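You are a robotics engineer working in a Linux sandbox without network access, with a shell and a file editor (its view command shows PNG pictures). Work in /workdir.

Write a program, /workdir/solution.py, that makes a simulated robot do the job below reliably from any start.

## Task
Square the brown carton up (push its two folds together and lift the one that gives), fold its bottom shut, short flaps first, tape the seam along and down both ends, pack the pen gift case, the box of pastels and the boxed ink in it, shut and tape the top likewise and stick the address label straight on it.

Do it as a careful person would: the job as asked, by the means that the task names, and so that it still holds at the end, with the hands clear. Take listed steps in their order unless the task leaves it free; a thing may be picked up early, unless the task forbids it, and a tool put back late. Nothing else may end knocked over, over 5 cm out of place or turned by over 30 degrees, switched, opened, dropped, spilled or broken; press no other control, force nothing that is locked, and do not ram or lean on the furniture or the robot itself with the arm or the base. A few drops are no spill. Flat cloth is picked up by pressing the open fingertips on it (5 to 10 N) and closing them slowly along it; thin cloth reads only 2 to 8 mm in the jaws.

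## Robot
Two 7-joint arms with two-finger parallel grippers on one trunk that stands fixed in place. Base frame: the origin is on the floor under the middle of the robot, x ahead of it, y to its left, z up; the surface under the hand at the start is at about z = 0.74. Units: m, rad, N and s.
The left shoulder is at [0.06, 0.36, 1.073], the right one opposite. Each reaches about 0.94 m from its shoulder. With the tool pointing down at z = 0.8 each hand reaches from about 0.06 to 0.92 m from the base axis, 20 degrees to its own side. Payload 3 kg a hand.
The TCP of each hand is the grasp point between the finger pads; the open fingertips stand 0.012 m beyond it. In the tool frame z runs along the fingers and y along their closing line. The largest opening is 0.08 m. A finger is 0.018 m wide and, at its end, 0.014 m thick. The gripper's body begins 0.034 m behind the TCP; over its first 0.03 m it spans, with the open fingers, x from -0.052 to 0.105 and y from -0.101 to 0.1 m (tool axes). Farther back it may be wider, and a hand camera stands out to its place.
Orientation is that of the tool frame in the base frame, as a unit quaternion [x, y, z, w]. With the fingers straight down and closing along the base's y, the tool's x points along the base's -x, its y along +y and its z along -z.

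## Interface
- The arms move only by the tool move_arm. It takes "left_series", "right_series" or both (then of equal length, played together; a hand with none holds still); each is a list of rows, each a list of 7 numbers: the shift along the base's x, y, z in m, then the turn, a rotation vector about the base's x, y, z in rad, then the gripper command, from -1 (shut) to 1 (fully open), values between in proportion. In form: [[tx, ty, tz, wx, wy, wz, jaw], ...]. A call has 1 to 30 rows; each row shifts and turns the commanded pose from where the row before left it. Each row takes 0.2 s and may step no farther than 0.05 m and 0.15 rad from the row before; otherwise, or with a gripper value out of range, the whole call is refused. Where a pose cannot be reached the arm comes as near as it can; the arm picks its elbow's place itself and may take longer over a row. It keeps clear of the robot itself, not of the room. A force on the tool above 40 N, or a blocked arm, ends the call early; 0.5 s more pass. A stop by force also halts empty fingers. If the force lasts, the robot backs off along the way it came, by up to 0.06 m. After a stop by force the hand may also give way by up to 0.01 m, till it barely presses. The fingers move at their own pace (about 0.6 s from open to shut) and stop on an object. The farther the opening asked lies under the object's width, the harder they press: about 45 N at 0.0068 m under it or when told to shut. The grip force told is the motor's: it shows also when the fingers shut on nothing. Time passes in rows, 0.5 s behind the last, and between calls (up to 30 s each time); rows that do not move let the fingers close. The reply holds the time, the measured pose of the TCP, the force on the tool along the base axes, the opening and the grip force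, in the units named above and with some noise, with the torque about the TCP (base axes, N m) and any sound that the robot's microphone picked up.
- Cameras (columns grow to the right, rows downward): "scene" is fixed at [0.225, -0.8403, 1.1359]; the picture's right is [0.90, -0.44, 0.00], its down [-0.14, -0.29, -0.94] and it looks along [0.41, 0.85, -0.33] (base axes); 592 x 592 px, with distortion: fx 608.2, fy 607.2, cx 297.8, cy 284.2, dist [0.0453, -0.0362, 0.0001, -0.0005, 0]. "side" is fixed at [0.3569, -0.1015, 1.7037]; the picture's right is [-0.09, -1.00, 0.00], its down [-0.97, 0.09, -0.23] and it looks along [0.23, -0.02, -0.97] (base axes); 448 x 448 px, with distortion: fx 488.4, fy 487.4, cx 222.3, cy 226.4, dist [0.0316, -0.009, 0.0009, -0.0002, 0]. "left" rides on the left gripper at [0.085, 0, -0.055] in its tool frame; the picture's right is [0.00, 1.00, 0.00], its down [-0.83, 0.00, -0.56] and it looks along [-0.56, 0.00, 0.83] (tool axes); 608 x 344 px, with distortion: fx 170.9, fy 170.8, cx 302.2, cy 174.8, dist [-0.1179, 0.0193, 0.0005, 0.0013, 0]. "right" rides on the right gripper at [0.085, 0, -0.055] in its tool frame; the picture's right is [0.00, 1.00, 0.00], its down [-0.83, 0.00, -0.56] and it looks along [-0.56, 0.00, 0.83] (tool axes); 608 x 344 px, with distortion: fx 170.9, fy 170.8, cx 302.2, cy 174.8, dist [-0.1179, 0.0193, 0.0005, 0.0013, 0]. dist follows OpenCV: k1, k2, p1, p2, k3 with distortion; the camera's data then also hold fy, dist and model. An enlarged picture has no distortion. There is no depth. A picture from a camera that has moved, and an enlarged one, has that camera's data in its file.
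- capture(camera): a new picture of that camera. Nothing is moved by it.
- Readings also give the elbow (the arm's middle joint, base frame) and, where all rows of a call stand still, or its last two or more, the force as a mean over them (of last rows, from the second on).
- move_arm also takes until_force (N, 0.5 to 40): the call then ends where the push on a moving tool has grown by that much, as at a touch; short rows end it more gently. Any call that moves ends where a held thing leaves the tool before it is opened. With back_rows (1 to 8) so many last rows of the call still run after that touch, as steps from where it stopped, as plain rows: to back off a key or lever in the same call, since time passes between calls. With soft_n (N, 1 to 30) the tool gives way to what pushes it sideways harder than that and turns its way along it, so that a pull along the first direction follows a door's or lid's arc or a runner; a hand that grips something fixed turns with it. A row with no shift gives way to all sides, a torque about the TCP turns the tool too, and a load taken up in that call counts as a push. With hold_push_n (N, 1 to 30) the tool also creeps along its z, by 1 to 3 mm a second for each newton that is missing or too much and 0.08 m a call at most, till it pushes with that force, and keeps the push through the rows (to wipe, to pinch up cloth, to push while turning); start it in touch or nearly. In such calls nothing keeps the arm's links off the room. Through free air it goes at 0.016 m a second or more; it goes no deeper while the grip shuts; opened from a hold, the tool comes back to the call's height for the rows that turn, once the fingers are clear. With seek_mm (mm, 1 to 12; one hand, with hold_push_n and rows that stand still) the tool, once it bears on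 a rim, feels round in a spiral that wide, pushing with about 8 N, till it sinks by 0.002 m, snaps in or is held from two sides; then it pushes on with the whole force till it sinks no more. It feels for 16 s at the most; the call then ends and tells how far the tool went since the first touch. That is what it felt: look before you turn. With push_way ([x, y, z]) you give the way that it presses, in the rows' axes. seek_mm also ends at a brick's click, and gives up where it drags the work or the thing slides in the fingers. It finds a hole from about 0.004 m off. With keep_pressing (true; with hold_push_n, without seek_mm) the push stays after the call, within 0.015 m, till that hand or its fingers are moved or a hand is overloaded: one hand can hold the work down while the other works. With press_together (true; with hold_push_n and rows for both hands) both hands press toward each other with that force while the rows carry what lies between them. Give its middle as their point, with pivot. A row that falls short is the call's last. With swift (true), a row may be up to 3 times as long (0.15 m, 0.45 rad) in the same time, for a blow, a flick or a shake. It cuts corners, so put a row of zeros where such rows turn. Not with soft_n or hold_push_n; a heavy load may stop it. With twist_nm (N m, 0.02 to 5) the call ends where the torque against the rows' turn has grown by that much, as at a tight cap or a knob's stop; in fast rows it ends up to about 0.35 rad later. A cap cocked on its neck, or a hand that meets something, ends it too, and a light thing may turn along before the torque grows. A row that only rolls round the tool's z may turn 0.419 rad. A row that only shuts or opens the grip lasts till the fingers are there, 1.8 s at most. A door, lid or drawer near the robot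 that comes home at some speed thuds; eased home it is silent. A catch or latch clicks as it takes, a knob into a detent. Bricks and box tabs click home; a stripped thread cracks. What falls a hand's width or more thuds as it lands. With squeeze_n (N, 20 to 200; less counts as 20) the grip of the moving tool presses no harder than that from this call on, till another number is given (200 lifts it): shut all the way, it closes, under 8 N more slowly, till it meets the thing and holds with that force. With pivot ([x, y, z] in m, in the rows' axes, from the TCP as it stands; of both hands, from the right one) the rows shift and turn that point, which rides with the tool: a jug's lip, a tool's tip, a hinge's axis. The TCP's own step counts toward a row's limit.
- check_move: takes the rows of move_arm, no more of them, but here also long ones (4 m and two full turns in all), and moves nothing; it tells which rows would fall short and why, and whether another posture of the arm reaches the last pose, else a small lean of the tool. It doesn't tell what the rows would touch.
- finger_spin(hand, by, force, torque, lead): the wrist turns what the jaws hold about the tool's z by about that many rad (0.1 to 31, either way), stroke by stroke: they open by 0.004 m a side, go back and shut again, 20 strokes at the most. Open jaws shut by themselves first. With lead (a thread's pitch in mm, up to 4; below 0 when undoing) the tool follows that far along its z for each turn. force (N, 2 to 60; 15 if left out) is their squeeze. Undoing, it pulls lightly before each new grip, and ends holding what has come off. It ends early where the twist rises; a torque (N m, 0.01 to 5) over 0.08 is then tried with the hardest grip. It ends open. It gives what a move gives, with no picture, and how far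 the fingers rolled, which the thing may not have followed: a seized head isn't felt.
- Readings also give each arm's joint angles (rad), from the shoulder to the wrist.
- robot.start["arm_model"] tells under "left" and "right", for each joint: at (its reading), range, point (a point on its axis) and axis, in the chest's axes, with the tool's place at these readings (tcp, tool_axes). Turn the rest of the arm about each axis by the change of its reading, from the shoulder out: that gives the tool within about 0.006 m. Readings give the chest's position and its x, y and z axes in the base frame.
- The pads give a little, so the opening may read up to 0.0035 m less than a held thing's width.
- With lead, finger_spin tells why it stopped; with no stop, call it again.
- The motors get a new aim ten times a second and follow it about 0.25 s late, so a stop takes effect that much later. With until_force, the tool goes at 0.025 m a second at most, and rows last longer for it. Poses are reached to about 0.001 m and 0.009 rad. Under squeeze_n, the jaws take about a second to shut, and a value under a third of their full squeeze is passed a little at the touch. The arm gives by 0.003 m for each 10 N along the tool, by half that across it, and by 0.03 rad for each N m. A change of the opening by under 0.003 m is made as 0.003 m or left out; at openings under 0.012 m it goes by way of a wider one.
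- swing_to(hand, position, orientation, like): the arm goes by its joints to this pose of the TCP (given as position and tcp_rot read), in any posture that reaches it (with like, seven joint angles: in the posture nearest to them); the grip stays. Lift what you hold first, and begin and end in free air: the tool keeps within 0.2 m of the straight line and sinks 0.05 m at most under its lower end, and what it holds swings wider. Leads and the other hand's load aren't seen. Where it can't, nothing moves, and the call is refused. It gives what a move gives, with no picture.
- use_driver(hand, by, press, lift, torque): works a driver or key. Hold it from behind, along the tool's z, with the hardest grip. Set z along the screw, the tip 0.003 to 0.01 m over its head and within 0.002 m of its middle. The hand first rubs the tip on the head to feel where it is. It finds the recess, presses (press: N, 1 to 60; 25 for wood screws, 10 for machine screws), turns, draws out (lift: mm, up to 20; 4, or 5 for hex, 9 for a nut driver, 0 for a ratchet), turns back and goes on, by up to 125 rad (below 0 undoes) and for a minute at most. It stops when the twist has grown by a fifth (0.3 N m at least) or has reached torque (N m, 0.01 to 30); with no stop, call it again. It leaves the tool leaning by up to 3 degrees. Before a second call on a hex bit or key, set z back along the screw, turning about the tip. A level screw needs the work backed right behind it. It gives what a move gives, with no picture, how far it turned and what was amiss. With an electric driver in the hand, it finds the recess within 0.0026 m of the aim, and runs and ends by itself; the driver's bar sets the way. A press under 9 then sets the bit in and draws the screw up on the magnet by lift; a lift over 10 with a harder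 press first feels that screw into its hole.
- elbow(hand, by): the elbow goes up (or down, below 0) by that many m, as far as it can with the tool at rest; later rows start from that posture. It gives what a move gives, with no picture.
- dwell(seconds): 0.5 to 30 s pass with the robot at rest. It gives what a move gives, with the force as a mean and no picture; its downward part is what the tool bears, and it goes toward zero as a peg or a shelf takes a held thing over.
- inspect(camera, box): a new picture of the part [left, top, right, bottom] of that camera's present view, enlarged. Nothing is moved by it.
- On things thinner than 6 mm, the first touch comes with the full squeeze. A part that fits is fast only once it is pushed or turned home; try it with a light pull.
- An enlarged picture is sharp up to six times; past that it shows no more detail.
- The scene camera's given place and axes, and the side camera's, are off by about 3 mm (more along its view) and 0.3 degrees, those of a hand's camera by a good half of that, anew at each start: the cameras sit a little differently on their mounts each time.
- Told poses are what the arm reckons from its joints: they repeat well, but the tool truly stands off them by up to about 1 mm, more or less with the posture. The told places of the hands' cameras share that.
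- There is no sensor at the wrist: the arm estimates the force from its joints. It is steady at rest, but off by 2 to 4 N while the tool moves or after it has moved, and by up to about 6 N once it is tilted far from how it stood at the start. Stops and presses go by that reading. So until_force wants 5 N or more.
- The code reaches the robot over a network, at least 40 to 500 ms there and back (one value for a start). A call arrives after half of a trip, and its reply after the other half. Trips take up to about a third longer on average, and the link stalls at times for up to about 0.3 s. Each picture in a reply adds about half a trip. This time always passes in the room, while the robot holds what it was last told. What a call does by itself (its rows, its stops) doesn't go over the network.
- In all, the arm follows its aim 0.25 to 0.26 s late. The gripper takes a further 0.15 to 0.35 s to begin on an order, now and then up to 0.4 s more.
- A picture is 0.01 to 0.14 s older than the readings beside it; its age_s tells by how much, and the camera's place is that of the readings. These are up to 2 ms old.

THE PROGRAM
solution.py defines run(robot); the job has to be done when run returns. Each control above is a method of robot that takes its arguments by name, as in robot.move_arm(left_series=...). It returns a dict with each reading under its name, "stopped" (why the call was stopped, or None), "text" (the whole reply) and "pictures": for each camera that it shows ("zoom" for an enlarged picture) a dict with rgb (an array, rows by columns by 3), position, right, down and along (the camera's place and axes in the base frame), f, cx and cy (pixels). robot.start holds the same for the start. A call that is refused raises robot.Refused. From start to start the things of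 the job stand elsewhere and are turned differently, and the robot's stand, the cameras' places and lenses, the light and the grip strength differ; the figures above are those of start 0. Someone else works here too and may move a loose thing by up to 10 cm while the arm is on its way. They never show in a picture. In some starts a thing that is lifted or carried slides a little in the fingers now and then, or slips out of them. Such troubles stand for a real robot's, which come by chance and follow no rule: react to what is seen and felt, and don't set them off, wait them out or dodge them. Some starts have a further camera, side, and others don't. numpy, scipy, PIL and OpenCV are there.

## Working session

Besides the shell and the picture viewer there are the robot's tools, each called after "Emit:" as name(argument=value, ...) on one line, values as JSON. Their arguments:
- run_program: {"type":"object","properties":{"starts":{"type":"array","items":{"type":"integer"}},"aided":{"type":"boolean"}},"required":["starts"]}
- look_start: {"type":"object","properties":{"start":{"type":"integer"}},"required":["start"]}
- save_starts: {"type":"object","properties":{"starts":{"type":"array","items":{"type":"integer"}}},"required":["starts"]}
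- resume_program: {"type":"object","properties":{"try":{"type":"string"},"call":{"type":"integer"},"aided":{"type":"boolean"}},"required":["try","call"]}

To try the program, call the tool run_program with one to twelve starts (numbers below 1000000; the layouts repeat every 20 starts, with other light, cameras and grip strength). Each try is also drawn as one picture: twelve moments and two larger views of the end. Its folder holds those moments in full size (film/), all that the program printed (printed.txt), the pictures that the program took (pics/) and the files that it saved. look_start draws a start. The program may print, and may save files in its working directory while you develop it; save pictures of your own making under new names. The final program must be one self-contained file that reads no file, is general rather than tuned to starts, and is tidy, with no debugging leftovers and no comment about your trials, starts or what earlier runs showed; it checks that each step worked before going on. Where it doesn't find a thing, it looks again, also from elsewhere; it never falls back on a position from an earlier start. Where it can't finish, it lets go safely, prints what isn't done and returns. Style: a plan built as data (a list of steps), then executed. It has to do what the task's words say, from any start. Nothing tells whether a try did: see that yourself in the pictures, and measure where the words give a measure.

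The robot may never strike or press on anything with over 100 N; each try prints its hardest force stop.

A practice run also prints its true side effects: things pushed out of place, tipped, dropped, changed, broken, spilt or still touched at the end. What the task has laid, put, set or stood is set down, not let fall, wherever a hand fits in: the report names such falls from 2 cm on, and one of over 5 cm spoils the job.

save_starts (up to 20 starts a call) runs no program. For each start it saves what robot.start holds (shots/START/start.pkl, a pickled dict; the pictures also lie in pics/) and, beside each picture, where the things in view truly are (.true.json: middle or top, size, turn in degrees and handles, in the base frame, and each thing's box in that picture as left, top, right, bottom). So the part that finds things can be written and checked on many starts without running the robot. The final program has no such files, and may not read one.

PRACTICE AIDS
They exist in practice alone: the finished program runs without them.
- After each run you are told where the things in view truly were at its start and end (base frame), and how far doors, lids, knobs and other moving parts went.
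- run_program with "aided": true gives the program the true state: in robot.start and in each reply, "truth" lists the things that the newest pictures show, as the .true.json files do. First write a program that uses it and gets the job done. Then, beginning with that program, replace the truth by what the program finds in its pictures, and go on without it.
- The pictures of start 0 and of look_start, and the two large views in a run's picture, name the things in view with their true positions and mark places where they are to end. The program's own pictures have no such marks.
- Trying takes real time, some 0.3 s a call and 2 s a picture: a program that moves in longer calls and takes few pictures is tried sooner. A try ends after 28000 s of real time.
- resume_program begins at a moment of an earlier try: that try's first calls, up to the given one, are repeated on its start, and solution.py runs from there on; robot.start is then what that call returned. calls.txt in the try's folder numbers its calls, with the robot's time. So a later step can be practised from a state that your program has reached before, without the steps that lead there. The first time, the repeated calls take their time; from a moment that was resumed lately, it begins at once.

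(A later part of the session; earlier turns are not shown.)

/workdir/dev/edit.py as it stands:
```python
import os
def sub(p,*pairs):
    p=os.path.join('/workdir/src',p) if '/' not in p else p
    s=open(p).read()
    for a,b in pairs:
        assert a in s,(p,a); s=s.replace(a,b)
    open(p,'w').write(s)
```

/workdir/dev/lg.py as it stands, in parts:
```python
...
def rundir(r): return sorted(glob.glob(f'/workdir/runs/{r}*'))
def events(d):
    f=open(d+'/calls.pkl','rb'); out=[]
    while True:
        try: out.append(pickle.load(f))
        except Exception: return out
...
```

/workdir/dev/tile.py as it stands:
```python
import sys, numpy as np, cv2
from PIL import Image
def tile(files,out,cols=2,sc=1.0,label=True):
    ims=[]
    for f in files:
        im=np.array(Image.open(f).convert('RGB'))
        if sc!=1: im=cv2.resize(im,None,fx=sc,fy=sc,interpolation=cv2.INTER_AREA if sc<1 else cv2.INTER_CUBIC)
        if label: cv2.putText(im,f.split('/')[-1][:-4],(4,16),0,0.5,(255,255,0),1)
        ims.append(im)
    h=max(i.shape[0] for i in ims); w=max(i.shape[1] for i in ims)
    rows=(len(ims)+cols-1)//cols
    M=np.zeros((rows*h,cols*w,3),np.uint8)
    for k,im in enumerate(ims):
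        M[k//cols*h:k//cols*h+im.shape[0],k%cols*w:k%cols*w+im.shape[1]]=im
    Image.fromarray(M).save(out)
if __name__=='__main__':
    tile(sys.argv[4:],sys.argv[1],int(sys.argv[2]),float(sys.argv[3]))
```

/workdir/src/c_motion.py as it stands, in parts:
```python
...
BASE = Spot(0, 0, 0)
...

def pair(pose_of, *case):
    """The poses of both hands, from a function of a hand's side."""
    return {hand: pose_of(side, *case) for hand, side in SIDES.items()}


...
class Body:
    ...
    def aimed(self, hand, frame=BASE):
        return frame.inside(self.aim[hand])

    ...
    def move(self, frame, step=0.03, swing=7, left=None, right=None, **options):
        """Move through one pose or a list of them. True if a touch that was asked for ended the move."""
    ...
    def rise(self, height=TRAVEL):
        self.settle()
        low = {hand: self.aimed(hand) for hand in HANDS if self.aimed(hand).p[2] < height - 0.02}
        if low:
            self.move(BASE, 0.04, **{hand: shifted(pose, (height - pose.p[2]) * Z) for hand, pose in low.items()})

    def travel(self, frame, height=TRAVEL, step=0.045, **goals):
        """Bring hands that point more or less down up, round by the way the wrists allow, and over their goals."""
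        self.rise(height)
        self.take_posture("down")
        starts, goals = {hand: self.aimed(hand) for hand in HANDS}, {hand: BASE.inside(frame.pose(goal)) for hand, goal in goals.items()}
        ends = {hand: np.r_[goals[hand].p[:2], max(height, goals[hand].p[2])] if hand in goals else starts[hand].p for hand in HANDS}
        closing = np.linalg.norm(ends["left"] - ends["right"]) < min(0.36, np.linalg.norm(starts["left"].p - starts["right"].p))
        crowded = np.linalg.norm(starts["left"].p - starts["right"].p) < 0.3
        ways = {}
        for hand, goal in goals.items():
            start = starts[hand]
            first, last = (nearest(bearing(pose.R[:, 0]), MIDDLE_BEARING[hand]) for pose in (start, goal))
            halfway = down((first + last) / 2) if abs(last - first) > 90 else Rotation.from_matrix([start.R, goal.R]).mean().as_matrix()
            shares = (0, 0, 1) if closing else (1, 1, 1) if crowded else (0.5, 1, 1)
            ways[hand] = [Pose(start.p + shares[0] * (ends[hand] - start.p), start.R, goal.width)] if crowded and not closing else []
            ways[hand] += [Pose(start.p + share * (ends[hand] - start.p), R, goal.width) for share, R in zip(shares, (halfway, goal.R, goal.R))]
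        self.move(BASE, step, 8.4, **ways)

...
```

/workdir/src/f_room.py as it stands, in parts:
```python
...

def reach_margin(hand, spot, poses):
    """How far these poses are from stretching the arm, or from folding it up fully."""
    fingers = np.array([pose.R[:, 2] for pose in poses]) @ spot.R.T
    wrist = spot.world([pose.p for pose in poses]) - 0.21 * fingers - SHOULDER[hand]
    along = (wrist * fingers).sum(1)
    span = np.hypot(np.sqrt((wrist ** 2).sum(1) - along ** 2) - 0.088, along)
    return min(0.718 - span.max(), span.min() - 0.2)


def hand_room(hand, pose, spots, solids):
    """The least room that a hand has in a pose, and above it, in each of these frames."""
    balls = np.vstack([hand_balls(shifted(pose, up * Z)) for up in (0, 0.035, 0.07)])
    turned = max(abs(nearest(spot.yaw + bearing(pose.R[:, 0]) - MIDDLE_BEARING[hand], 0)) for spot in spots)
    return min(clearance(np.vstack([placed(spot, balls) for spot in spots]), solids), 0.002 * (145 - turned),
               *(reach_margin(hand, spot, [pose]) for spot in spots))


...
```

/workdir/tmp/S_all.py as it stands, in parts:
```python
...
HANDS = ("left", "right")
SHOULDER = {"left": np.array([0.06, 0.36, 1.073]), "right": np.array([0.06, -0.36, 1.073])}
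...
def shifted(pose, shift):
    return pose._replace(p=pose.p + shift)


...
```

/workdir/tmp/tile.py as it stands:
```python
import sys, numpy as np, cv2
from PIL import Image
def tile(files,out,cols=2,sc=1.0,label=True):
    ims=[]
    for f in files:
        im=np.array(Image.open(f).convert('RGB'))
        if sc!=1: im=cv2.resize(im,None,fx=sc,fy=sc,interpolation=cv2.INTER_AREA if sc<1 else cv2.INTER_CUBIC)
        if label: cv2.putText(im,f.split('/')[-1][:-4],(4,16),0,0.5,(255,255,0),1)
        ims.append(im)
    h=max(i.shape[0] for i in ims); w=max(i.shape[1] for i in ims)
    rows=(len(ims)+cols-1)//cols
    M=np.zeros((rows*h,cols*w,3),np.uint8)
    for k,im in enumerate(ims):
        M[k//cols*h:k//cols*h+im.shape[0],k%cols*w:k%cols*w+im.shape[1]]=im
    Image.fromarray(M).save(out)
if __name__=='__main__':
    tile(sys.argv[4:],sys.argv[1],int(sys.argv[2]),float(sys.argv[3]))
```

Emit:
resume_program(try="102_start15", call=217, aided=true)

```text
start 15: the program ran to its end; ended at 689 s after 84 calls; force stops 0; side effects: none; picture: runs/103_start15/film.png
truly, at the start (base frame, m): brown carton middle [0.477, -0.254, 0.742], turned -92.0 degrees; pen gift case middle [0.391, 0.054, 0.753], turned -81.0 degrees; brown carton inside top [0.435, -0.253, 0.813], turned -92.0 degrees; box of pastels middle [0.493, 0.088, 0.752], turned -50.0 degrees; boxed ink middle [0.499, -0.033, 0.766], turned 167.0 degrees; address label middle [0.676, 0.021, 0.815], turned -76.0 degrees; brown carton back top flap middle [0.555, -0.398, 0.751], turned to 0.0 degrees (shut 90.0, open 0.0); brown carton right top flap middle [0.55, -0.432, 0.744], turned to -0.0 degrees (shut 90.0, open 0.0); brown carton back wall middle [0.471, -0.394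, 0.751], turned to 178.0 degrees (shut 90.0, open 0.0); brown carton right wall middle [0.47, -0.429, 0.744], turned to 2.0 degrees (shut 90.0, open 0.0); blue tape gun middle [0.609, -0.6, 0.769], turned 2.0 degrees; label feeder middle [0.702, 0.027, 0.777], turned -76.0 degrees; brown carton back bottom flap middle [0.388, -0.391, 0.751], turned to 0.0 degrees (shut 90.0, open 0.0); brown carton right bottom flap middle [0.39, -0.426, 0.744], turned to -0.0 degrees (shut 90.0, open 0.0); brown carton front top flap middle [0.561, -0.258, 0.742], turned to 0.0 degrees (shut 90.0, open 0.0); carton leaflet middle [0.791, -0.285, 0.873], turned -90.0 degrees
truly, at the end (base frame, m): brown carton middle [0.437, -0.202, 0.79], turned 36.0 degrees; pen gift case middle [0.489, -0.292, 0.76], turned 47.0 degrees; box of pastels middle [0.495, 0.105, 0.752], turned -52.0 degrees; boxed ink middle [0.523, -0.014, 0.766], turned 167.0 degrees; address label middle [0.676, 0.021, 0.815], turned -76.0 degrees; brown carton right top flap middle [0.565, -0.198, 0.87], turned to 0.4 degrees (shut 90.0, open 0.0); brown carton back top flap middle [0.541, -0.347, 0.845], turned to -78.1 degrees (shut 90.0, open 0.0); brown carton left top flap middle [0.392, -0.323, 0.87], turned to 0.0 degrees (shut 90.0, open 0.0); brown carton front top flap middle [0.417, -0.174, 0.845], turned to -78.4 degrees (shut 90.0, open 0.0); brown carton right wall middle [0.566, -0.198, 0.79], turned to 90.2 degrees (shut 90.0, open 0.0); brown carton back wall middle [0.521, -0.319, 0.79], turned to 89.8 degrees (shut 90.0, open 0.0); brown carton left wall middle [0.392, -0.323, 0.79], turned to 90.2 degrees (shut 90.0, open 0.0); brown carton right bottom flap middle [0.537, -0.219, 0.746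], turned to 89.9 degrees (shut 90.0, open 0.0); brown carton back bottom flap middle [0.5, -0.29, 0.742], turned to 90.2 degrees (shut 90.0, open 0.0); brown carton front bottom flap middle [0.458, -0.231, 0.742], turned to 90.2 degrees (shut 90.0, open 0.0); brown carton left bottom flap middle [0.421, -0.302, 0.746], turned to 89.9 degrees (shut 90.0, open 0.0)
truly, parts that move: brown carton back top flap turns from 90 (shut) to 0 (open) degrees: 0 at the start, -134.9 to 2.7 on the way, -78.1 at the end; brown carton right top flap turns from 90 (shut) to 0 (open) degrees: -0 at the start, -0 to 0.4 on the way, 0.4 at the end; brown carton back wall turns from 90 (shut) to 0 (open) degrees: 178 at the start, 89.7 to 178 on the way, 89.8 at the end; brown carton right wall turns from 90 (shut) to 0 (open) degrees: 2 at the start, 2 to 90.3 on the way, 90.2 at the end; brown carton back bottom flap turns from 90 (shut) to 0 (open) degrees: 0 at the start, 0 to 90.4 on the way, 90.2 at the end; brown carton right bottom flap turns from 90 (shut) to 0 (open) degrees: -0 at the start, -0 to 90.3 on the way, 89.9 at the end; brown carton front top flap turns from 90 (shut) to 0 (open) degrees: 0 at the start, -135.5 to 0.8 on the way, -78.4 at the end; brown carton front bottom flap turns from 90 (shut) to 0 (open) degrees: 52.8 at the start, 52.8 to 90.4 on the way, 90.2 at the end
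pack the pastels: left hand out of reach, approached as far as the arm can: row 1 (row 1: the arm is stretch
stopped
```

```bash
cd /workdir; dev/lg.py 103 218 | cut -c1-170; python dev/tr.py 103; ls runs/103_start15/pics | tail -8
```

```text
== /workdir/runs/103_start15
218 [488] travel:526<observe |L 480,-100,1111 F-1,2,-2 |R 482,-419,1110 F0,2,-2
   220 observe False (.481,-.259,216.3) (88.5,(88.5,89.3))
221 [492] travel:526<take_posture |L 479,-51,1080 F0,1,-1 |R 480,-490,1081 F-1,2,0
222 [495] take_posture:542<turn_between_hands swing_to |L 480,-49,1080 F-2,-2,-3
223 [501] take_posture:542<turn_between_hands swing_to |R 480,-490,1080 F0,2,-3
224 [504] turn_between_hands:1297<quarter_turn |L 465,-117,1040 F-2,-1,-3 |R 497,-402,1040 F0,2,-2
225 [508] turn_between_hands:1298<quarter_turn |L 434,-163,887 F0,-1,-3 |R 553,-334,884 F1,3,-2
226 [509] turn_between_hands:1299<quarter_turn |L 438,-168,868 F-1,0,-2 |R 549,-329,864 F1,1,-4
227 [512] turn_between_hands:1300<quarter_turn |L 444,-177,866 F-1,1,-2 |R 543,-321,863 F1,1,-4 STOP row 8 (left hand): F changed by as much as w
228 [513] turn_between_hands:1302<quarter_turn |L 445,-176,867 F-5,5,-2 |R 542,-321,863 F5,-4,-3
229 [514] turn_between_hands:1303<quarter_turn |L 444,-176,888 F-5,6,-1 |R 542,-321,882 F4,-3,-4
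230 [520] turn_between_hands:1304<quarter_turn |L 467,-174,882 F-2,5,-3 |R 486,-345,882 F1,-3,-2
231 [522] turn_between_hands:1305<quarter_turn |L 467,-175,864 F-4,3,0 |R 486,-345,863 F0,-3,0
232 [524] turn_between_hands:1307<quarter_turn |L 464,-155,863 F-2,-2,-3 |R 488,-363,862 F2,2,-4
233 [526] turn_between_hands:1308<quarter_turn |L 462,-140,943 F-1,-1,-4 |R 489,-379,942 F1,3,-4
234 [528] turn_between_hands:1309<quarter_turn |L 465,-116,1041 F-1,-2,-3 |R 497,-402,1040 F1,3,-3
235 [529] rise:508<travel |L 465,-117,1110 F-2,0,-2 |R 497,-401,1110 F0,2,-3
236 [531] take_posture:539<travel |L 480,-50,1080 F-1,-1,-2 |R 480,-489,1080 F1,3,-3
237 [535] take_posture:542<travel swing_to |L 480,-50,1080 F0,0,-1
238 [538] take_posture:542<travel swing_to |R 480,-489,1080 F0,0,-2
239 [540] travel:526<observe |L 481,-100,1110 F1,0,-1 |R 481,-420,1110 F-1,0,-1
   241 observe True (.483,-.262,186.4) (93.3,(89.8,90.7))
## 241 [540] step (11, 'set it upright')
   241 observe False (.483,-.262,186.4) (93.3,(89.8,90.6))
242 [544] travel:526<take_posture |L 480,-50,1081 F0,0,-1 |R 480,-490,1080 F0,0,-1
243 [548] take_posture:542<turn_between_hands swing_to |L 480,-50,1080 F0,-2,-4
244 [551] take_posture:542<turn_between_hands swing_to |R 480,-490,1080 F0,3,-2
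245 [553] turn_between_hands:1297<quarter_turn |L 467,-120,1040 F-2,-1,-3 |R 498,-405,1040 F1,1,-2
246 [558] turn_between_hands:1298<quarter_turn |L 496,-158,884 F0,-1,-3 |R 520,-362,884 F1,2,-2
247 [559] turn_between_hands:1299<quarter_turn |L 496,-164,864 F-1,0,-1 |R 520,-356,864 F1,3,-3
248 [561] turn_between_hands:1300<quarter_turn |L 499,-174,864 F-1,0,-2 |R 519,-345,864 F1,2,-3 STOP row 7 (left hand): F changed by as much as w
249 [562] turn_between_hands:1302<quarter_turn |L 499,-174,864 F-3,5,-1 |R 518,-345,864 F2,-4,-3
250 [564] turn_between_hands:1303<quarter_turn |L 499,-174,883 F-2,5,-2 |R 518,-345,884 F3,-5,-4
251 [569] turn_between_hands:1304<quarter_turn |L 456,-177,836 F-2,3,-2 |R 475,-350,837 F2,-3,-4
252 [571] turn_between_hands:1305<quarter_turn |L 456,-178,818 F-3,4,2 |R 476,-350,818 F1,-3,2
253 [572] turn_between_hands:1307<quarter_turn |L 454,-159,817 F-2,-1,-2 |R 477,-370,817 F1,2,-2
254 [575] turn_between_hands:1308<quarter_turn |L 452,-144,897 F0,-2,-2 |R 480,-385,896 F2,3,-4
255 [576] turn_between_hands:1309<quarter_turn |L 465,-120,1039 F-2,-3,-2 |R 499,-405,1039 F1,2,-4
256 [579] rise:508<travel |L 467,-120,1110 F-3,-1,-3 |R 498,-404,1110 F0,1,-3
257 [581] take_posture:539<travel |L 481,-50,1081 F0,0,-3 |R 481,-490,1081 F1,2,-3
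258 [584] take_posture:542<travel swing_to |L 480,-50,1080 F0,1,0
259 [589] take_posture:542<travel swing_to |R 481,-490,1080 F0,1,-2
260 [591] travel:526<observe |L 483,-102,1110 F0,2,0 |R 482,-422,1110 F-2,0,-1
   262 observe True (.482,-.262,187.0) (91.2,(.856,3.6))
## 262 [591] step (12, 'bring it in line again')
   262 observe True (.482,-.262,186.9) (91.7,(.710,3.7))
263 [596] travel:526<travel_alone |L 420,250,1080 F1,2,-1 |R 491,-333,1079 F-2,0,-1
264 [597] slide:1200<bring_in_line |R 490,-333,935 F0,1,-1
265 [600] slide:1202<bring_in_line |R 491,-333,889 F-1,1,0
266 [605] slide:1203<bring_in_line |R 491,-333,890 F-1,1,0 o3.4/21
267 [609] slide:1209<bring_in_line |R 521,-319,890 F0,-1,-1 o3.4/22
268 [611] slide:1211<bring_in_line |R 521,-319,890 F0,-1,-1
269 [613] slide:1212<bring_in_line |R 521,-319,950 F0,1,-1
270 [614] rise:508<travel |L 420,249,1111 F1,2,-4 |R 521,-320,1110 F1,2,-2
271 [620] travel:526<observe |L 480,-99,1110 F0,2,0 |R 480,-419,1110 F0,1,-1
   273 observe True (.479,-.260,215.9) (87.9,(1.314,1.9))
## 273 [620] step (13, 'open the top wide')
   273 observe True (.479,-.260,215.9) (87.9,(1.278,1.9))
274 [624] travel:526<splay_long_flaps |L 482,-197,1082 F-1,1,-2 |R 476,-324,1080 F0,1,-2
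275 [627] splay_long_flaps:1367 |L 482,-197,938 F0,1,-2 |R 476,-325,936 F-1,1,-1
276 [629] splay_long_flaps:1368 |L 482,-198,898 F2,1,-1 |R 476,-325,897 F0,1,-1
277 [634] splay_long_flaps:1369 |L 447,-149,824 F0,3,6 |R 514,-375,822 F2,-1,4
278 [638] splay_long_flaps:1370 dwell |L 447,-149,824 F0,3,6
279 [641] splay_long_flaps:1371 |L 458,-165,894 F1,0,-1 |R 500,-358,893 F1,1,-2
280 [643] rise:508<travel |L 458,-164,1110 F0,1,-2 |R 500,-358,1111 F0,2,-2
281 [646] travel:526<observe |L 479,-100,1110 F-1,1,-1 |R 479,-420,1110 F0,0,-1
   283 observe True (.479,-.260,216.9) (88.8,(-74.9,-77.8))
## 283 [646] step (14, 'pack the pen case')
   283 observe True (.479,-.260,216.9) (88.7,(-74.7,-77.9))
284 [651] travel:526<find |L 290,54,1000 F1,1,-1 |R 420,-561,1080 F0,1,-1
   285 find pen case ((.391,.054,100.2),(.155,.042,.026))
286 [654] travel:526<travel_alone |L 404,-10,1000 F0,2,-3 |R 421,-560,1080 F0,1,-1
287 [656] hover:1167<take_good |L 403,-10,851 F0,1,-2
   288 hover pen case (.391,.054,100.2)
289 [658] take_good:1469<pack |L 403,-10,796 F0,0,0
290 [660] take_good:1470<pack |L 404,-11,770 F0,1,-1
291 [664] take_good:1471<pack |L 404,-11,771 F0,1,-1 o41.1/20
292 [665] take_good:1473<pack |L 403,-10,801 F0,1,-2 o41.1/20
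293 [667] rise:508<travel |L 403,-10,999 F1,2,-3 o41.1/20
294 [674] travel:526<pack |L 529,-248,999 F2,2,-3 o41.1/20
295 [677] pack:1483 |L 529,-249,839 F1,1,-1 o41.1/19
296 [679] pack:1484 |L 529,-248,810 F1,1,0 o41.1/19
297 [682] pack:1486 |L 529,-249,809 F-1,2,1
298 [683] pack:1487 |L 529,-248,839 F1,0,-2
## 298 [683] step (15, 'pack the pastels')
299 [687] rise:508<travel |L 528,-246,1111 F0,1,-2 |R 421,-560,1109 F-1,1,-2
300 [689] travel:526<observe |L 528,-246,1111 F-1,1,-2 |R 420,-559,1110 F0,2,-1 SHORT l row 1 (row 1: the arm is stretched; short by 0.002 m and 0.14 rad)
## 300 [689] trouble ('pack the pastels', 'left hand out of reach, approached as far as the arm can: row 1 (row 1: the arm is stretched; short by 0.002 m and 0.14 rad)')
/workdir/runs/103_start15
220 ((0,0,0),(90,90,90,90),(0,0,0,0)) true [ 0.482 -0.261] err along -0.3 across -2.0 yaw 0.8 skew 88.5/90.3
241 ((0,90,0),(90,90,90,90),(0,0,0,0)) true [ 0.481 -0.259] err along -1.2 across 3.1 yaw 0.2 skew 93.3/90.2
262 ((0,0,0),(0,0,0,0),(90,90,90,90)) true [ 0.482 -0.262] err along 0.4 across -0.7 yaw 0.3 skew 91.2/90.3
273 ((0,0,0),(0,0,0,0),(90,90,90,90)) true [ 0.479 -0.261] err along -0.5 across -0.7 yaw 0.5 skew 87.9/90.4
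283 ((0,0,0),(-80,-80,0,0),(90,90,90,90)) true [ 0.479 -0.26 ] err along -0.9 across -0.0 yaw 1.1 skew 88.8/90.2
332_right.json
332_right.png
334_left.json
334_left.png
337_left.json
337_left.png
351_scene.json
351_scene.png
```

```bash
cd /workdir; python3 - <<'EOF'
import sys,re; sys.path.insert(0,'dev')
from edit import sub
s=open('src/f_room.py').read()
a=s.index('def reach_margin'); b=s.index('def hand_room')
fn=s[a:b]; open('src/f_room.py','w').write(s[:a]+s[b:])
sub('src/c_motion.py',('def pair(pose_of',fn+'''def raised(hand, pose, height):
    """A pose of the base frame at that height, drawn toward the shoulder as far as the arm's length demands."""
    pose, shoulder = pose._replace(p=np.r_[pose.p[:2], height]), np.r_[SHOULDER[hand][:2], height]
    nearer = (shifted(pose, share * (shoulder - pose.p)) for share in np.arange(0, 0.4, 0.01))
    return next((near for near in nearer if reach_margin(hand, BASE, [near]) > 0.015), pose)


def pair(pose_of'''),
('''        low = {hand: self.aimed(hand) for hand in HANDS if self.aimed(hand).p[2] < height - 0.02}
        if low:
            self.move(BASE, 0.04, **{hand: shifted(pose, (height - pose.p[2]) * Z) for hand, pose in low.items()})
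''','''        low = {hand: self.aimed(hand) for hand in HANDS if self.aimed(hand).p[2] < height - 0.02}
        if low:
            self.move(BASE, 0.04, **{hand: [shifted(pose, max(0.15 - pose.p[2], 0) * Z), raised(hand, pose, height)] for hand, pose in low.items()})
'''),
('''np.r_[goals[hand].p[:2], max(height, goals[hand].p[2])] if hand in goals''','''raised(hand, goals[hand], max(height, goals[hand].p[2])).p if hand in goals'''))
EOF
dev/go stop=1 snap=2 from=103:15
```

```text
resume 103_start15 call 298 (15, 'pack the pastels')
```

Emit:
resume_program(try="103_start15", call=298, aided=true)

```text
start 15: the program ran to its end; ended at 861 s after 78 calls; force stops 0; side effects: none; picture: runs/104_start15/film.png
truly, at the start (base frame, m): brown carton middle [0.477, -0.254, 0.742], turned -92.0 degrees; pen gift case middle [0.391, 0.054, 0.753], turned -81.0 degrees; brown carton inside top [0.435, -0.253, 0.813], turned -92.0 degrees; box of pastels middle [0.493, 0.088, 0.752], turned -50.0 degrees; boxed ink middle [0.499, -0.033, 0.766], turned 167.0 degrees; address label middle [0.676, 0.021, 0.815], turned -76.0 degrees; brown carton back top flap middle [0.555, -0.398, 0.751], turned to 0.0 degrees (shut 90.0, open 0.0); brown carton right top flap middle [0.55, -0.432, 0.744], turned to -0.0 degrees (shut 90.0, open 0.0); brown carton back wall middle [0.471, -0.394, 0.751], turned to 178.0 degrees (shut 90.0, open 0.0); brown carton right wall middle [0.47, -0.429, 0.744], turned to 2.0 degrees (shut 90.0, open 0.0); blue tape gun middle [0.609, -0.6, 0.769], turned 2.0 degrees; label feeder middle [0.702, 0.027, 0.777], turned -76.0 degrees; brown carton back bottom flap middle [0.388, -0.391, 0.751], turned to 0.0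 degrees (shut 90.0, open 0.0); brown carton right bottom flap middle [0.39, -0.426, 0.744], turned to -0.0 degrees (shut 90.0, open 0.0); brown carton front top flap middle [0.561, -0.258, 0.742], turned to 0.0 degrees (shut 90.0, open 0.0); carton leaflet middle [0.791, -0.285, 0.873], turned -90.0 degrees
truly, at the end (base frame, m): brown carton middle [0.434, -0.2, 0.79], turned 35.0 degrees; pen gift case middle [0.487, -0.291, 0.76], turned 47.0 degrees; box of pastels middle [0.444, -0.256, 0.759], turned -129.0 degrees; boxed ink middle [0.469, -0.244, 0.798], turned -54.0 degrees; address label middle [0.676, 0.021, 0.815], turned -76.0 degrees; brown carton front top flap middle [0.414, -0.171, 0.845], turned to -78.9 degrees (shut 90.0, open 0.0); brown carton back top flap middle [0.536, -0.346, 0.846], turned to -77.8 degrees (shut 90.0, open 0.0); brown carton back wall middle [0.516, -0.318, 0.79], turned to 89.8 degrees (shut 90.0, open 0.0); brown carton back bottom flap middle [0.496, -0.288, 0.742], turned to 90.2 degrees (shut 90.0, open 0.0); brown carton front bottom flap middle [0.454, -0.229, 0.742], turned to 90.2 degrees (shut 90.0, open 0.0); brown carton right top flap middle [0.533, -0.217, 0.834], turned to 89.5 degrees (shut 90.0, open 0.0); brown carton left top flap middle [0.417, -0.3, 0.835], turned to 88.2 degrees (shut 90.0, open 0.0); brown carton right wall middle [0.562, -0.197, 0.79], turned to 90.2 degrees (shut 90.0, open 0.0); brown carton left wall middle [0.388, -0.32, 0.79], turned to 90.2 degrees (shut 90.0, open 0.0); brown carton left bottom flap middle [0.417, -0.3, 0.746], turned to 89.8 degrees (shut 90.0, open 0.0); brown carton right bottom flap middle [0.533, -0.217, 0.746], turned to 89.8 degrees (shut 90.0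, open 0.0)
truly, parts that move: brown carton back top flap turns from 90 (shut) to 0 (open) degrees: 0 at the start, -134.6 to 1.3 on the way, -77.8 at the end; brown carton right top flap turns from 90 (shut) to 0 (open) degrees: -0 at the start, -0 to 147.8 on the way, 89.5 at the end; brown carton back wall turns from 90 (shut) to 0 (open) degrees: 178 at the start, 89.8 to 178 on the way, 89.8 at the end; brown carton right wall turns from 90 (shut) to 0 (open) degrees: 2 at the start, 2 to 90.2 on the way, 90.2 at the end; brown carton back bottom flap turns from 90 (shut) to 0 (open) degrees: 0 at the start, 0 to 90.3 on the way, 90.2 at the end; brown carton right bottom flap turns from 90 (shut) to 0 (open) degrees: -0 at the start, -0 to 90.3 on the way, 89.8 at the end; brown carton front top flap turns from 90 (shut) to 0 (open) degrees: 0 at the start, -136.3 to 0.8 on the way, -78.9 at the end; brown carton front bottom flap turns from 90 (shut) to 0 (open) degrees: 90.4 at the start, 90.2 to 90.4 on the way, 90.2 at the end
pack the ink: stopped in row 3 (left hand): the held thing left the tool; the commanded pose is now the 
fold the top's long flaps: left hand out of reach, approached as far as the arm can: row 7 (row 7: joint 6 at its end
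stopped
```

```bash
cd /workdir; dev/lg.py 104 299 | cut -c1-210; python dev/tr.py 104; ls runs/104_start15/pics | grep png | tr '\n' ' '
```

```text
== /workdir/runs/104_start15
299 [680] rise:524<travel |L 516,-230,1111 F0,2,0 |R 420,-559,1109 F0,1,-1
300 [686] travel:542<observe |L 480,-101,1110 F0,0,-2 |R 479,-419,1109 F0,0,-1
   302 observe True (.480,-.260,216.7) (88.8,(-75.6,-77.6))
303 [690] travel:542<find |L 397,107,1000 F0,1,-1 |R 420,-560,1081 F-1,0,-1
   304 find pastels ((.496,.107,129.1),(.092,.052,.024))
305 [694] travel:542<travel_alone |L 519,79,1000 F2,3,-1 |R 420,-560,1080 F-1,0,-1
306 [695] hover:1174<take_good |L 519,78,848 F1,2,-1
   307 hover pastels (.495,.107,128.4)
308 [697] take_good:1476<pack |L 519,78,793 F1,1,0
309 [699] take_good:1477<pack |L 518,78,768 F3,0,0
310 [703] take_good:1478<pack |L 518,78,768 F2,0,0 o51.7/21
311 [704] take_good:1480<pack |L 518,78,798 F1,0,-3 o51.7/21
312 [707] rise:524<travel |L 518,78,1000 F1,0,-3 o51.7/21
313 [714] travel:542<pack |L 437,-255,1000 F1,1,-3 o51.7/21
314 [715] travel:542<pack |L 432,-273,1000 F0,0,-2 o51.7/21
315 [718] pack:1490 |L 433,-274,839 F1,1,-1 o51.7/21
316 [720] pack:1491 |L 433,-274,811 F-1,0,-2 o51.7/21
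317 [722] pack:1493 |L 433,-274,810 F0,0,-2
318 [724] pack:1494 |L 433,-274,840 F1,0,-2
## 318 [724] step (16, 'pack the ink')
319 [726] rise:524<travel |L 433,-274,1111 F0,1,-2 |R 420,-560,1110 F-1,2,-1
320 [730] travel:542<observe |L 479,-100,1110 F-2,1,-2 |R 480,-420,1110 F1,1,-1
   322 observe True (.477,-.258,215.9) (89.3,(-75.9,-77.7))
323 [735] travel:542<find |L 422,-11,1000 F1,1,-1 |R 420,-561,1080 F1,2,-2
   324 find ink ((.525,-.015,169.9),(.048,.048,.052))
325 [739] travel:542<travel_alone |L 524,-15,999 F0,2,-2 |R 420,-559,1080 F1,1,-3
326 [740] hover:1174<take_good |L 525,-15,872 F0,2,0
   327 hover ink (.525,-.015,439.9)
328 [742] take_good:1476<pack |L 525,-16,816 F0,2,-1
329 [744] take_good:1477<pack |L 526,-15,792 F1,2,0
330 [748] take_good:1478<pack |L 526,-15,792 F1,1,0 o47.3/19
331 [750] take_good:1480<pack |L 525,-15,822 F0,2,-3 o47.3/20
332 [752] rise:524<travel |L 525,-15,1000 F2,2,-2 o47.1/19
333 [753] travel:542<pack |L 525,-15,1000 F1,1,-3 STOP row 3 (left hand): the held thing left the t heard thud
## 333 [753] trouble ('pack the ink', 'stopped in row 3 (left hand): the held thing left the tool; the commanded pose is now the measured one')
335 [755] back_off:1546 |R 420,-559,1120 F0,1,-3
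336 [757] rise:524<back_off |L 525,-15,1080 F1,0,-2 o0.0/16
337 [758] rise:524<travel |L 525,-15,1109 F0,1,-1 o0.0/16
338 [762] travel:542<observe |L 477,-98,1110 F1,1,-1 |R 477,-419,1110 F1,3,-2
   340 observe True (.477,-.258,216.2) (88.7,(-75.9,-77.3))
341 [768] travel:542<find |L 425,-14,1000 F0,0,-2 |R 421,-558,1079 F0,1,-2
   342 find ink ((.527,-.014,180.4),(.048,.048,.052))
343 [772] travel:542<travel_alone |L 528,-13,999 F0,2,-2 |R 420,-560,1080 F-1,0,-1
344 [774] hover:1174<take_good |L 527,-14,872 F0,2,-2
   345 hover ink (.527,-.014,450.4)
346 [776] take_good:1476<pack |L 528,-14,817 F0,1,0
347 [778] take_good:1477<pack |L 527,-14,791 F1,2,0
348 [781] take_good:1478<pack |L 527,-14,792 F1,2,-1 o47.1/20
349 [783] take_good:1480<pack |L 528,-13,821 F-1,2,-2 o47.1/20
350 [785] rise:524<travel |L 528,-13,1000 F0,1,-2 o47.1/20
351 [791] travel:542<pack |L 470,-244,1000 F0,1,-2 o47.1/20
352 [794] pack:1490 |L 470,-244,854 F-1,2,-3 o47.1/20
353 [796] pack:1491 |L 470,-244,825 F3,0,0 o47.1/20 STOP row 6 (left hand): F changed by as much as w
354 [799] pack:1493 |L 470,-244,825 F2,1,0
355 [800] pack:1494 |L 470,-244,855 F1,2,-1
357 [0] zoom:1668 inspect
## 357 [800] step (17, "fold the top's short flaps")
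358 [804] rise:524<travel |L 470,-244,1110 F1,2,-1 |R 419,-560,1110 F1,0,-2
359 [808] travel:542<observe |L 477,-98,1110 F1,1,-1 |R 477,-417,1109 F0,0,0
   361 observe True (.477,-.258,216.0) (89.2,(-76.3,-77.2))
362 [816] travel:542<fold_short_flaps |L 589,-165,1080 F0,0,-1 |R 354,-336,1081 F0,1,0
363 [817] fold_short_flaps:1345 |L 589,-165,944 F0,1,0 |R 354,-336,947 F1,2,0
364 [820] fold_short_flaps:1346 |L 587,-167,895 F0,3,0 |R 356,-335,898 F0,2,-1
365 [825] fold_short_flaps:1347 |L 565,-184,826 F-2,1,3 |R 379,-318,829 F3,4,4
366 [828] fold_short_flaps:1348 |L 571,-179,815 F-2,0,2 |R 372,-323,817 F4,4,2
367 [841] fold_short_flaps:1349 dwell |R 372,-323,817 F4,4,2
368 [844] fold_short_flaps:1350 |L 562,-184,964 F0,3,-2 |R 380,-317,968 F1,1,-1
369 [846] rise:524<travel |L 563,-184,1110 F0,0,-2 |R 380,-318,1110 F0,2,-2
370 [852] travel:542<observe |L 477,-98,1110 F-1,2,-1 |R 477,-418,1110 F-1,1,-2
   372 observe True (.475,-.258,215.7) (90.3,(-76.9,-77.2))
## 372 [852] step (18, "fold the top's long flaps")
   372 observe True (.475,-.258,215.8) (90.1,(-76.7,-77.2))
373 [856] travel:542<fold_long_flaps |L 412,-101,1080 F-1,1,-2 |R 539,-416,1080 F-1,2,-2
374 [858] fold_long_flaps:1358 |L 412,-102,878 F-2,1,0 |R 539,-416,878 F0,1,-2
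375 [861] fold_long_flaps:1359 |L 413,-102,833 F-2,1,-2 |R 539,-416,828 F0,2,-2 SHORT l row 7 (row 7: joint 6 at its end (1 is at the shoulder); short by 0.00
## 375 [861] trouble ("fold the top's long flaps", 'left hand out of reach, approached as far as the arm can: row 7 (row 7: joint 6 at its end (1 is at the shoulder); short by 0.003 m and 0.0 rad)')
/workdir/runs/104_start15
302 ((0,0,0),(-80,-80,0,0),(90,90,90,90)) true [ 0.479 -0.261] err along -0.7 across -0.1 yaw 1.0 skew 88.8/90.1
322 ((0,0,0),(-80,-80,0,0),(90,90,90,90)) true [ 0.476 -0.258] err along -0.5 across -0.0 yaw 0.8 skew 89.3/90.1
340 ((0,0,0),(-80,-80,0,0),(90,90,90,90)) true [ 0.476 -0.258] err along -0.7 across -0.0 yaw 1.1 skew 88.7/90.1
361 ((0,0,0),(-80,-80,0,0),(90,90,90,90)) true [ 0.477 -0.258] err along -0.5 across 0.3 yaw 0.8 skew 89.2/90.1
372 ((0,0,0),(-80,-80,87,87),(90,90,90,90)) true [ 0.475 -0.259] err along -0.5 across 0.1 yaw 0.5 skew 90.3/90.3
353_left.png 354_right.png 356_left.png 359_left.png 374_left.png 375_right.png 377_left.png 380_left.png 388_scene.png 393_left.png 394_right.png 396_left.png 399_left.png 411_scene.png 412_zoom.png 415_left.png 416_right.png 427_left.png 428_right.png 432_scene.png 
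```

```bash
cd /workdir; P=runs/104_start15/pics; python3 dev/tile.py tmp/a.png 3 0.9 $P/412_zoom.png $P/415_left.png $P/416_right.png; python3 - <<'EOF'
import sys; sys.path.insert(0,'/workdir/dev')
import lg
E=lg.events(lg.rundir('104')[0])
for k,n,x in E:
    if k=='call' and n in (331,332,333,350,373,374,375) and 'left_joint angles' in x['r']: print(n,x['r']['left_joint angles'],x['r']['right_joint angles']); 
    if k=='call' and n==333: print(x['kw']['left_series'][:4], x['r']['text'][:400])
EOF
```

```text
331 [0.38, 0.552, 0.295, 2.028, -0.271, 0.602, -0.892] [-0.405, -0.426, -0.093, 2.485, -0.047, 1.079, -0.82]
332 [0.304, 0.237, 0.396, 1.97, -0.108, 0.96, -0.998] [-0.405, -0.426, -0.093, 2.485, -0.047, 1.079, -0.82]
333 [0.335, 0.234, 0.361, 1.97, -0.098, 0.955, -0.661] [-0.405, -0.426, -0.093, 2.485, -0.047, 1.079, -0.82]
[[0.0, 0.0, 0.0, 0.0001611896725171864, -0.00029190390755399884, 0.13209402241803675, -1.0], [0.0, 0.0, 0.0, 0.0001611896725171864, -0.00029190390755399884, 0.13209402241803675, -1.0], [0.0, 0.0, 0.0, 0.0001611896725171864, -0.00029190390755399884, 0.13209402241803675, -1.0], [0.0, 0.0, 0.0, 0.0001611896725171864, -0.00029190390755399884, 0.13209402241803675, -1.0]] time_s: 752.7
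left_position: [0.5251, -0.0149, 1.0003]
left_tcp_rot: [0.647, 0.763, -0.001, -0.001]
left_contact_force: [0.8, 0.9, -2.8]
left_torque: [-0.23, -0.09, 0.21]
left_opening: 0.0398
left_grasp_force: 0.0
left_joint angles: [0.335, 0.234, 0.361, 1.97, -0.098, 0.955, -0.661]
left_elbow: [0.1899, 0.2839, 1.3629]
right_position: [0.4197, -0.5593, 1.0798]
right_tcp_rot: [-0.175, 0.984, -0.002
350 [0.295, 0.239, 0.401, 1.969, -0.115, 0.956, -0.81] [-0.387, -0.426, -0.113, 2.482, -0.047, 1.082, -0.815]
373 [0.37, -0.11, 0.614, 2.45, 0.503, 0.056, -0.436] [0.014, 0.157, -0.337, 1.862, 0.457, 1.751, -2.592]
374 [0.515, 0.473, 0.476, 2.461, 0.314, -0.511, -0.424] [-0.007, 0.445, -0.291, 2.007, 0.548, 1.386, -2.798]
375 [0.826, 0.567, 0.087, 2.426, -0.002, -0.581, -0.068] [-0.019, 0.545, -0.267, 2.0, 0.581, 1.307, -2.845]
```

View /workdir/tmp/a.png

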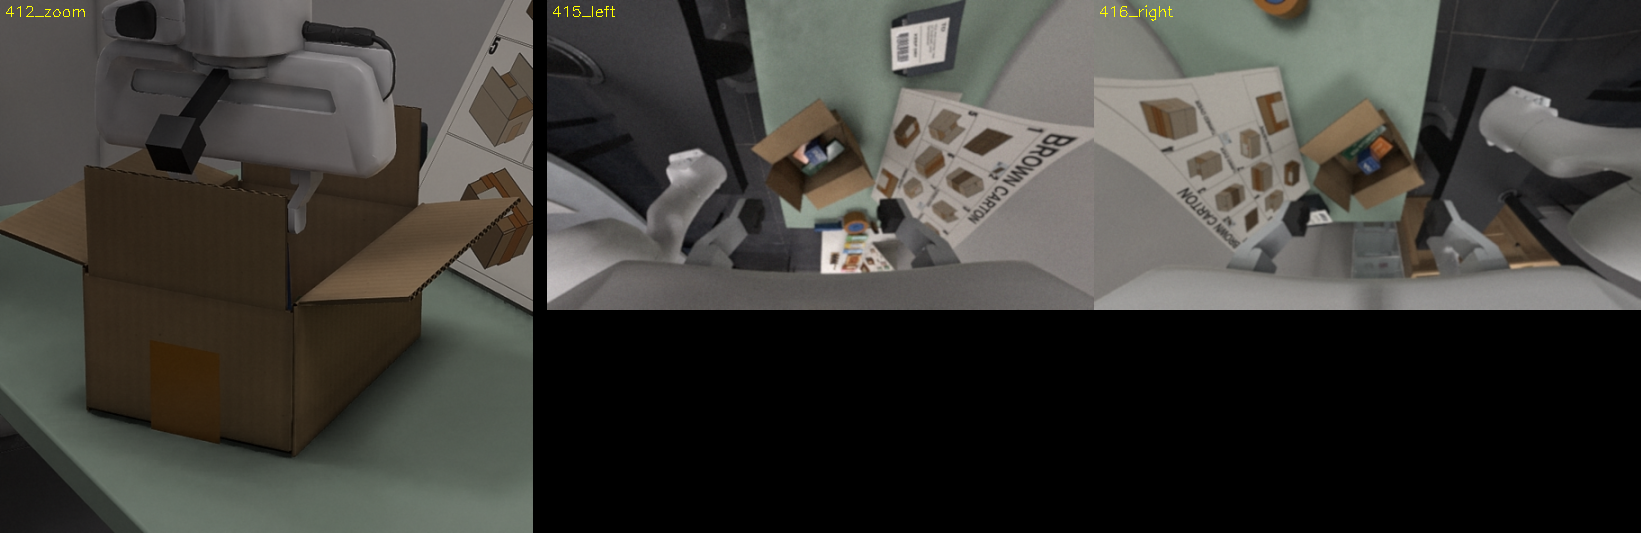

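```bash
cd /workdir; grep -n "boxed ink" runs/0[5-9]*_start15/solution.py | grep -i "pack" | cut -c1-260 | tail -5; sed -n 326,375p dev/st.py | cut -c1-260
```

```text
runs/077_start15/solution.py:7:    pack(b,'boxed ink',0,-0.006,0,-0.003,-0.016,0,0.7705+0.046,200)
runs/078_start15/solution.py:6:    pack(b,'boxed ink',0,-0.006,0,-0.003,-0.016,0,0.7705+0.046,180)
runs/079_start15/solution.py:7:    pack(b,'boxed ink',0,-0.006,0,-0.003,-0.016,0,0.7705+0.046,180)
    b.go(**both([P(a) for a in np.linspace(to+10,-30,6)]+[P(-25,up=0.1,du=0.08)]),v=0.012,tag='off'); b.cam('left'); b.carton()
def pack(b,name,off,above,pitch,a,s,be,zt,pick_be):
    b.go(left=(V(0.42,0.0,1.0),DOWN,0.08)); b.cam('left'); t=b.truth[name]; L,W,H=t['size']; M,u,v=frameT(b)
    y=near_yaw(t['yaw'],pick_be,180 if off else 90); d=dirs(y)[0]; n=np.cross(Z,d)
    p=V(*t['centre'][:2],TZ+H+above)-off*d; R=rv(n,-pitch)@tool(-Z,d); w=min(W+0.02,0.08)
    b.go(left=[(p+0.15*Z,R,w),(p+0.03*Z,)],w=0.14); b.go(left=(p,),v=0.008,tag='on'); b.grip('left',0,n=7,squeeze_n=20)
    b.go(left=[(p+0.03*Z,),(V(*p[:2],1.0),)],v=0.015,tag='lift'); b.cam('left'); b.p(b.truth[name])
    q=M+a*u+s*v; q[2]=1.0; b0=deg(np.arctan2(u[1],u[0]))%360; R=tool(-Z,dirs(b0+be)[0])
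    b.go(left=[((q+b.cmd['left'][0])/2,tool(-Z,dirs((y+b0+be)/2)[0])),(q,R)],v=0.02,tag='over'); joints(b); b.cam('left'); b.p(b.truth[name])
    q[2]=zt; b.go(left=(q+0.03*Z,),v=0.015); b.go(left=(q,),v=0.004,tag='down'); b.cam('left'); b.p(b.truth[name]); b.carton()
    b.grip('left',W+0.005); b.cam('left'); b.p(b.truth[name]); b.go(left=(q+0.03*Z,),v=0.008); b.go(left=(q+0.16*Z,),squeeze_n=200); b.snap('packed','left',at=M,size=0.3); b.carton()
    if be<-90: b.go(left=(q+0.19*Z,tool(-Z,dirs(b0-90)[0])))
def shortq(M,u,v,phi,dv=-0.035,up=0,lean=0):
    r=np.interp(phi,[0,90,135],[0.06,0.043,0.038]); c,s=np.cos(rad(phi)),np.sin(rad(phi)); out={}; w=np.interp(phi,[10,65],[0.014,0.08])
    for h,sg in(('left',-1),('right',1)):
        P=M+sg*0.1066*u+0.0445*Z+r*(c*Z-sg*s*u)+0.0096*(sg*c*u+s*Z)+dv*v+up*Z
        R=rv(v,-lean*(sg>0)*np.interp(phi,[10,70],[1,0.5]))@tool(-Z,-v); y=-sg*np.sign(R[:,1]@u)
        out[h]=at(P,R,(0,y*(w/2+0.007),0.005),w)
    return out
def shorts2(b,M,u,v,top=160,hold=0,**k):
    P=lambda a,**kk:shortq(M,u,v,a,**k,**kk)
    b.go(**P(-15,up=0.08),tag='over'); b.go(**P(-12),v=0.02,tag='beside'); joints(b)
    b.go(**both([P(a) for a in np.arange(0,127,7)]),v=0.01,tag='to126')
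    b.go(**both([P(a) for a in np.linspace(130,top,5)]),v=0.002,until_force=10,tag='more'); b.cam('left'); b.carton()
    if hold: b.go(**P(top)); b.wait(hold)
    b.go(**both([P(a) for a in np.arange(135,70,-12)]+[P(70,up=0.1)]),v=0.015,tag='back'); b.cam('left'); b.carton()
def scoop(M,u,v,phi,up=0,out=0,du=0.04,lam=(22,25)):
    if phi>=-22: return flapq(M,u,v,phi,1,up,du,lam)
    c,s=np.cos(rad(phi)),np.sin(rad(phi)); o={}
    for h,sg,l in(('left',-1,lam[0]),('right',1,lam[1])):
        P=M+sg*du*u+sg*(0.0716-0.07*s+0.0016*c+out)*v+(0.048+0.07*c+0.0016*s+up)*Z
        o[h]=at(P,rv(u,-sg*l)@tool(-Z,sg*v),(-0.009,0,np.interp(phi,[-80,-22],[-0.018,-0.008])),0.08)
    return o
def longs2(b,M,u,v):
    P=lambda *a,**k:scoop(M,u,v,*a,**k)
    b.go(**P(-80,up=0.14,out=0.015),tag='over'); joints(b)
    b.go(**P(-80,out=0.012),v=0.015,tag='beside'); b.snap('beside',at=M,size=0.6)
    b.go(**both([P(a) for a in np.arange(-80,-39,4)]),v=0.004,tag='to-40'); b.cam('left'); b.carton()
    b.go(**both([P(a) for a in np.arange(-35,91,5)]),v=0.008,w=0.05,tag='to90'); b.cam('left'); b.carton(); joints(b); b.wait(8)
    b.go(**both([P(a) for a in np.arange(80,29,-10)]+[P(20,up=0.06),P(0,up=0.08,du=0.1)]),v=0.015,tag='off'); b.cam('left'); b.carton()
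def scoop3(M,u,v,phi,up=0,out=0,du=0.04):
    c,s=np.cos(rad(phi)),np.sin(rad(phi)); o={}
    lam=np.interp(phi,[-80,-45,-15],[42,42,22]); r=np.interp(phi,[-80,-50,0,90],[0.058,0.056,0.056,0.046])
    for h,sg in(('left',-1),('right',1)):
        P=M+sg*du*u+sg*(0.0716-r*s+0.0076*c+out)*v+(0.048+r*c+0.0076*s+up)*Z
        o[h]=at(P,rv(u,-sg*lam)@tool(-Z,sg*v),(-0.003,0,0.0055),0.08)
    return o
```

```bash
cd /workdir; for f in $(grep -l "longs2" runs/*/solution.py); do d=$(dirname $f); echo $d; grep -n -A7 "beside" $d/printed.txt | tail -12 | cut -c1-250; done; grep -n -B1 -A6 " down" runs/079_start15/printed.txt | tail -12 | cut -c1-300
```

```text
runs/080_start15
runs/081_start15
runs/082_start15
```

```bash
cd /workdir; for r in 079 080 081 082 083 084; do echo "== $r"; tail -n +4 runs/${r}_start15/solution.py | cut -c1-200; cat runs/${r}_start15/printed.txt | tail -9 | cut -c1-230; done
```

```text
== 079
def run(b):
    b.go(left=(V(0.5,0.05,1.0),DOWN,0.08)); movegood(b,'boxed ink',(0.36,0.10))
    pack(b,'box of pastels',0.036,0.004,25,0.045,-0.017,-170,0.809,130)
    pack(b,'boxed ink',0,-0.006,0,-0.003,-0.016,0,0.7705+0.046,180)
== 080
def run(b):
    b.cam('left'); M,u,v=frameT(b); M[2]=0.79
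    b.go(left=shortq(M,u,v,-15,up=0.12)['left'])
    shorts2(b,M,u,v,146,12,dv=-0.01,lean=8); M,u,v=frameT(b); M[2]=0.79
    longs2(b,M,u,v); b.snap('end',at=M,size=0.5)
== 081
def run(b):
    b.cam('left'); M,u,v=frameT(b); M[2]=0.79
    b.go(right=(M+0.2*v+0.25*Z,tool(-Z,-v)),left=(M-0.14*v+0.25*Z,tool(-Z,-v)))
    b.go(right=(M+0.2*v+0.25*Z,tool(-Z,-u)))
    longs2(b,M,u,v); b.snap('end',at=M,size=0.5)
== 082
def run(b):
    b.cam('left'); M,u,v=frameT(b); M[2]=0.79
    b.go(right=(M+0.2*v+0.25*Z,tool(-Z,-v)),left=(M-0.14*v+0.25*Z,tool(-Z,-v)))
    b.go(right=(M+0.2*v+0.25*Z,tool(-Z,u)))
    longs2(b,M,u,v); b.snap('end',at=M,size=0.5)
== 083
    c,s=np.cos(rad(phi)),np.sin(rad(phi)); o={}
    lam=np.interp(phi,[-80,-45,-15],[42,42,22]); r=np.interp(phi,[-80,-50,0,90],[0.058,0.056,0.056,0.046])
    for h,sg in(('left',-1),('right',1)):
        P=M+sg*du*u+sg*(0.0716-r*s+0.0076*c+out)*v+(0.048+r*c+0.0076*s+up)*Z
        o[h]=at(P,rv(u,-sg*lam)@tool(-Z,sg*v),(-0.003,0,0.0055),0.08)
    return o
@guard
def run(b):
    b.cam('left'); M,u,v=frameT(b); M[2]=0.79
    b.go(right=(M+0.2*v+0.25*Z,tool(-Z,-v)),left=(M-0.14*v+0.25*Z,tool(-Z,-v)))
    b.go(right=(M+0.2*v+0.25*Z,tool(-Z,u)))
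    P=lambda *a,**k:scoop3(M,u,v,*a,**k)
    b.go(**P(-95,up=0.14,out=0.03),tag='over'); joints(b)
    b.go(**P(-95,out=0.03),v=0.015,tag='beside'); joints(b); b.go(**P(-95),v=0.006,tag='under'); b.snap('under',at=M,size=0.6); b.carton()
    for a0 in (-90,-70,-50,-30):
        b.go(**both([P(a) for a in np.arange(a0,a0+16,5)]),v=0.006,w=0.05,tag=f'to{a0+15}'); b.cam('left'); b.carton()
    b.snap('mid',at=M,size=0.6)
    b.go(**both([P(a) for a in np.arange(-10,91,5)]),v=0.008,w=0.05,tag='to90'); b.cam('left'); b.carton(); joints(b); b.wait(8)
    b.go(**both([P(a) for a in np.arange(80,29,-10)]+[P(20,up=0.06),P(0,up=0.08,du=0.1)]),v=0.015,tag='off'); b.cam('left'); b.carton(); frameT(b)
    b.snap('end',at=M,size=0.5)
== 084
def run(b):
    b.cam('left'); M,u,v=frameT(b); M[2]=0.79; T=u; top=M[2]+0.0496; G=ingun(0,-1,0.06,0); C=V(M[0],M[1],top)
    P=lambda a,z,psi,s=0:gunpose(C+a*T+z*Z+s*v,T,psi,G)
    H=lambda *a,**k:holdT(M,u,v,*a,**k)
    b.go(left=(M-0.12*v+0.25*Z,tool(-Z,-v)),right=(M+0.25*v+0.25*Z,tool(-Z,u)))
    b.go(left=(M-0.2*v+0.25*Z,tool(-Z,u))); joints(b)
    getgun(b,G,P(0.0,0.1,0,0.12)); joints(b)
    b.go(right=[P(-0.135,0.1,-8)],v=0.02,tag='above'); joints(b)
    b.go(right=[P(-0.135,-0.05,-8)],v=0.015,tag='beside'); joints(b); b.snap('beside',at=M,size=0.7)
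    b.go(left=[H(35,0.04,up=0.08),H(35,0.04,up=0.015)],tag='left over'); b.go(left=[H(a,0.04) for a in range(35,91,11)],v=0.008,tag='shut'); b.cam('left'); b.carton()
    b.go(left=H(90,0.04,up=-0.009),v=0.003,tag='hold'); b.snap('hold',at=M,size=0.5); b.carton()
```

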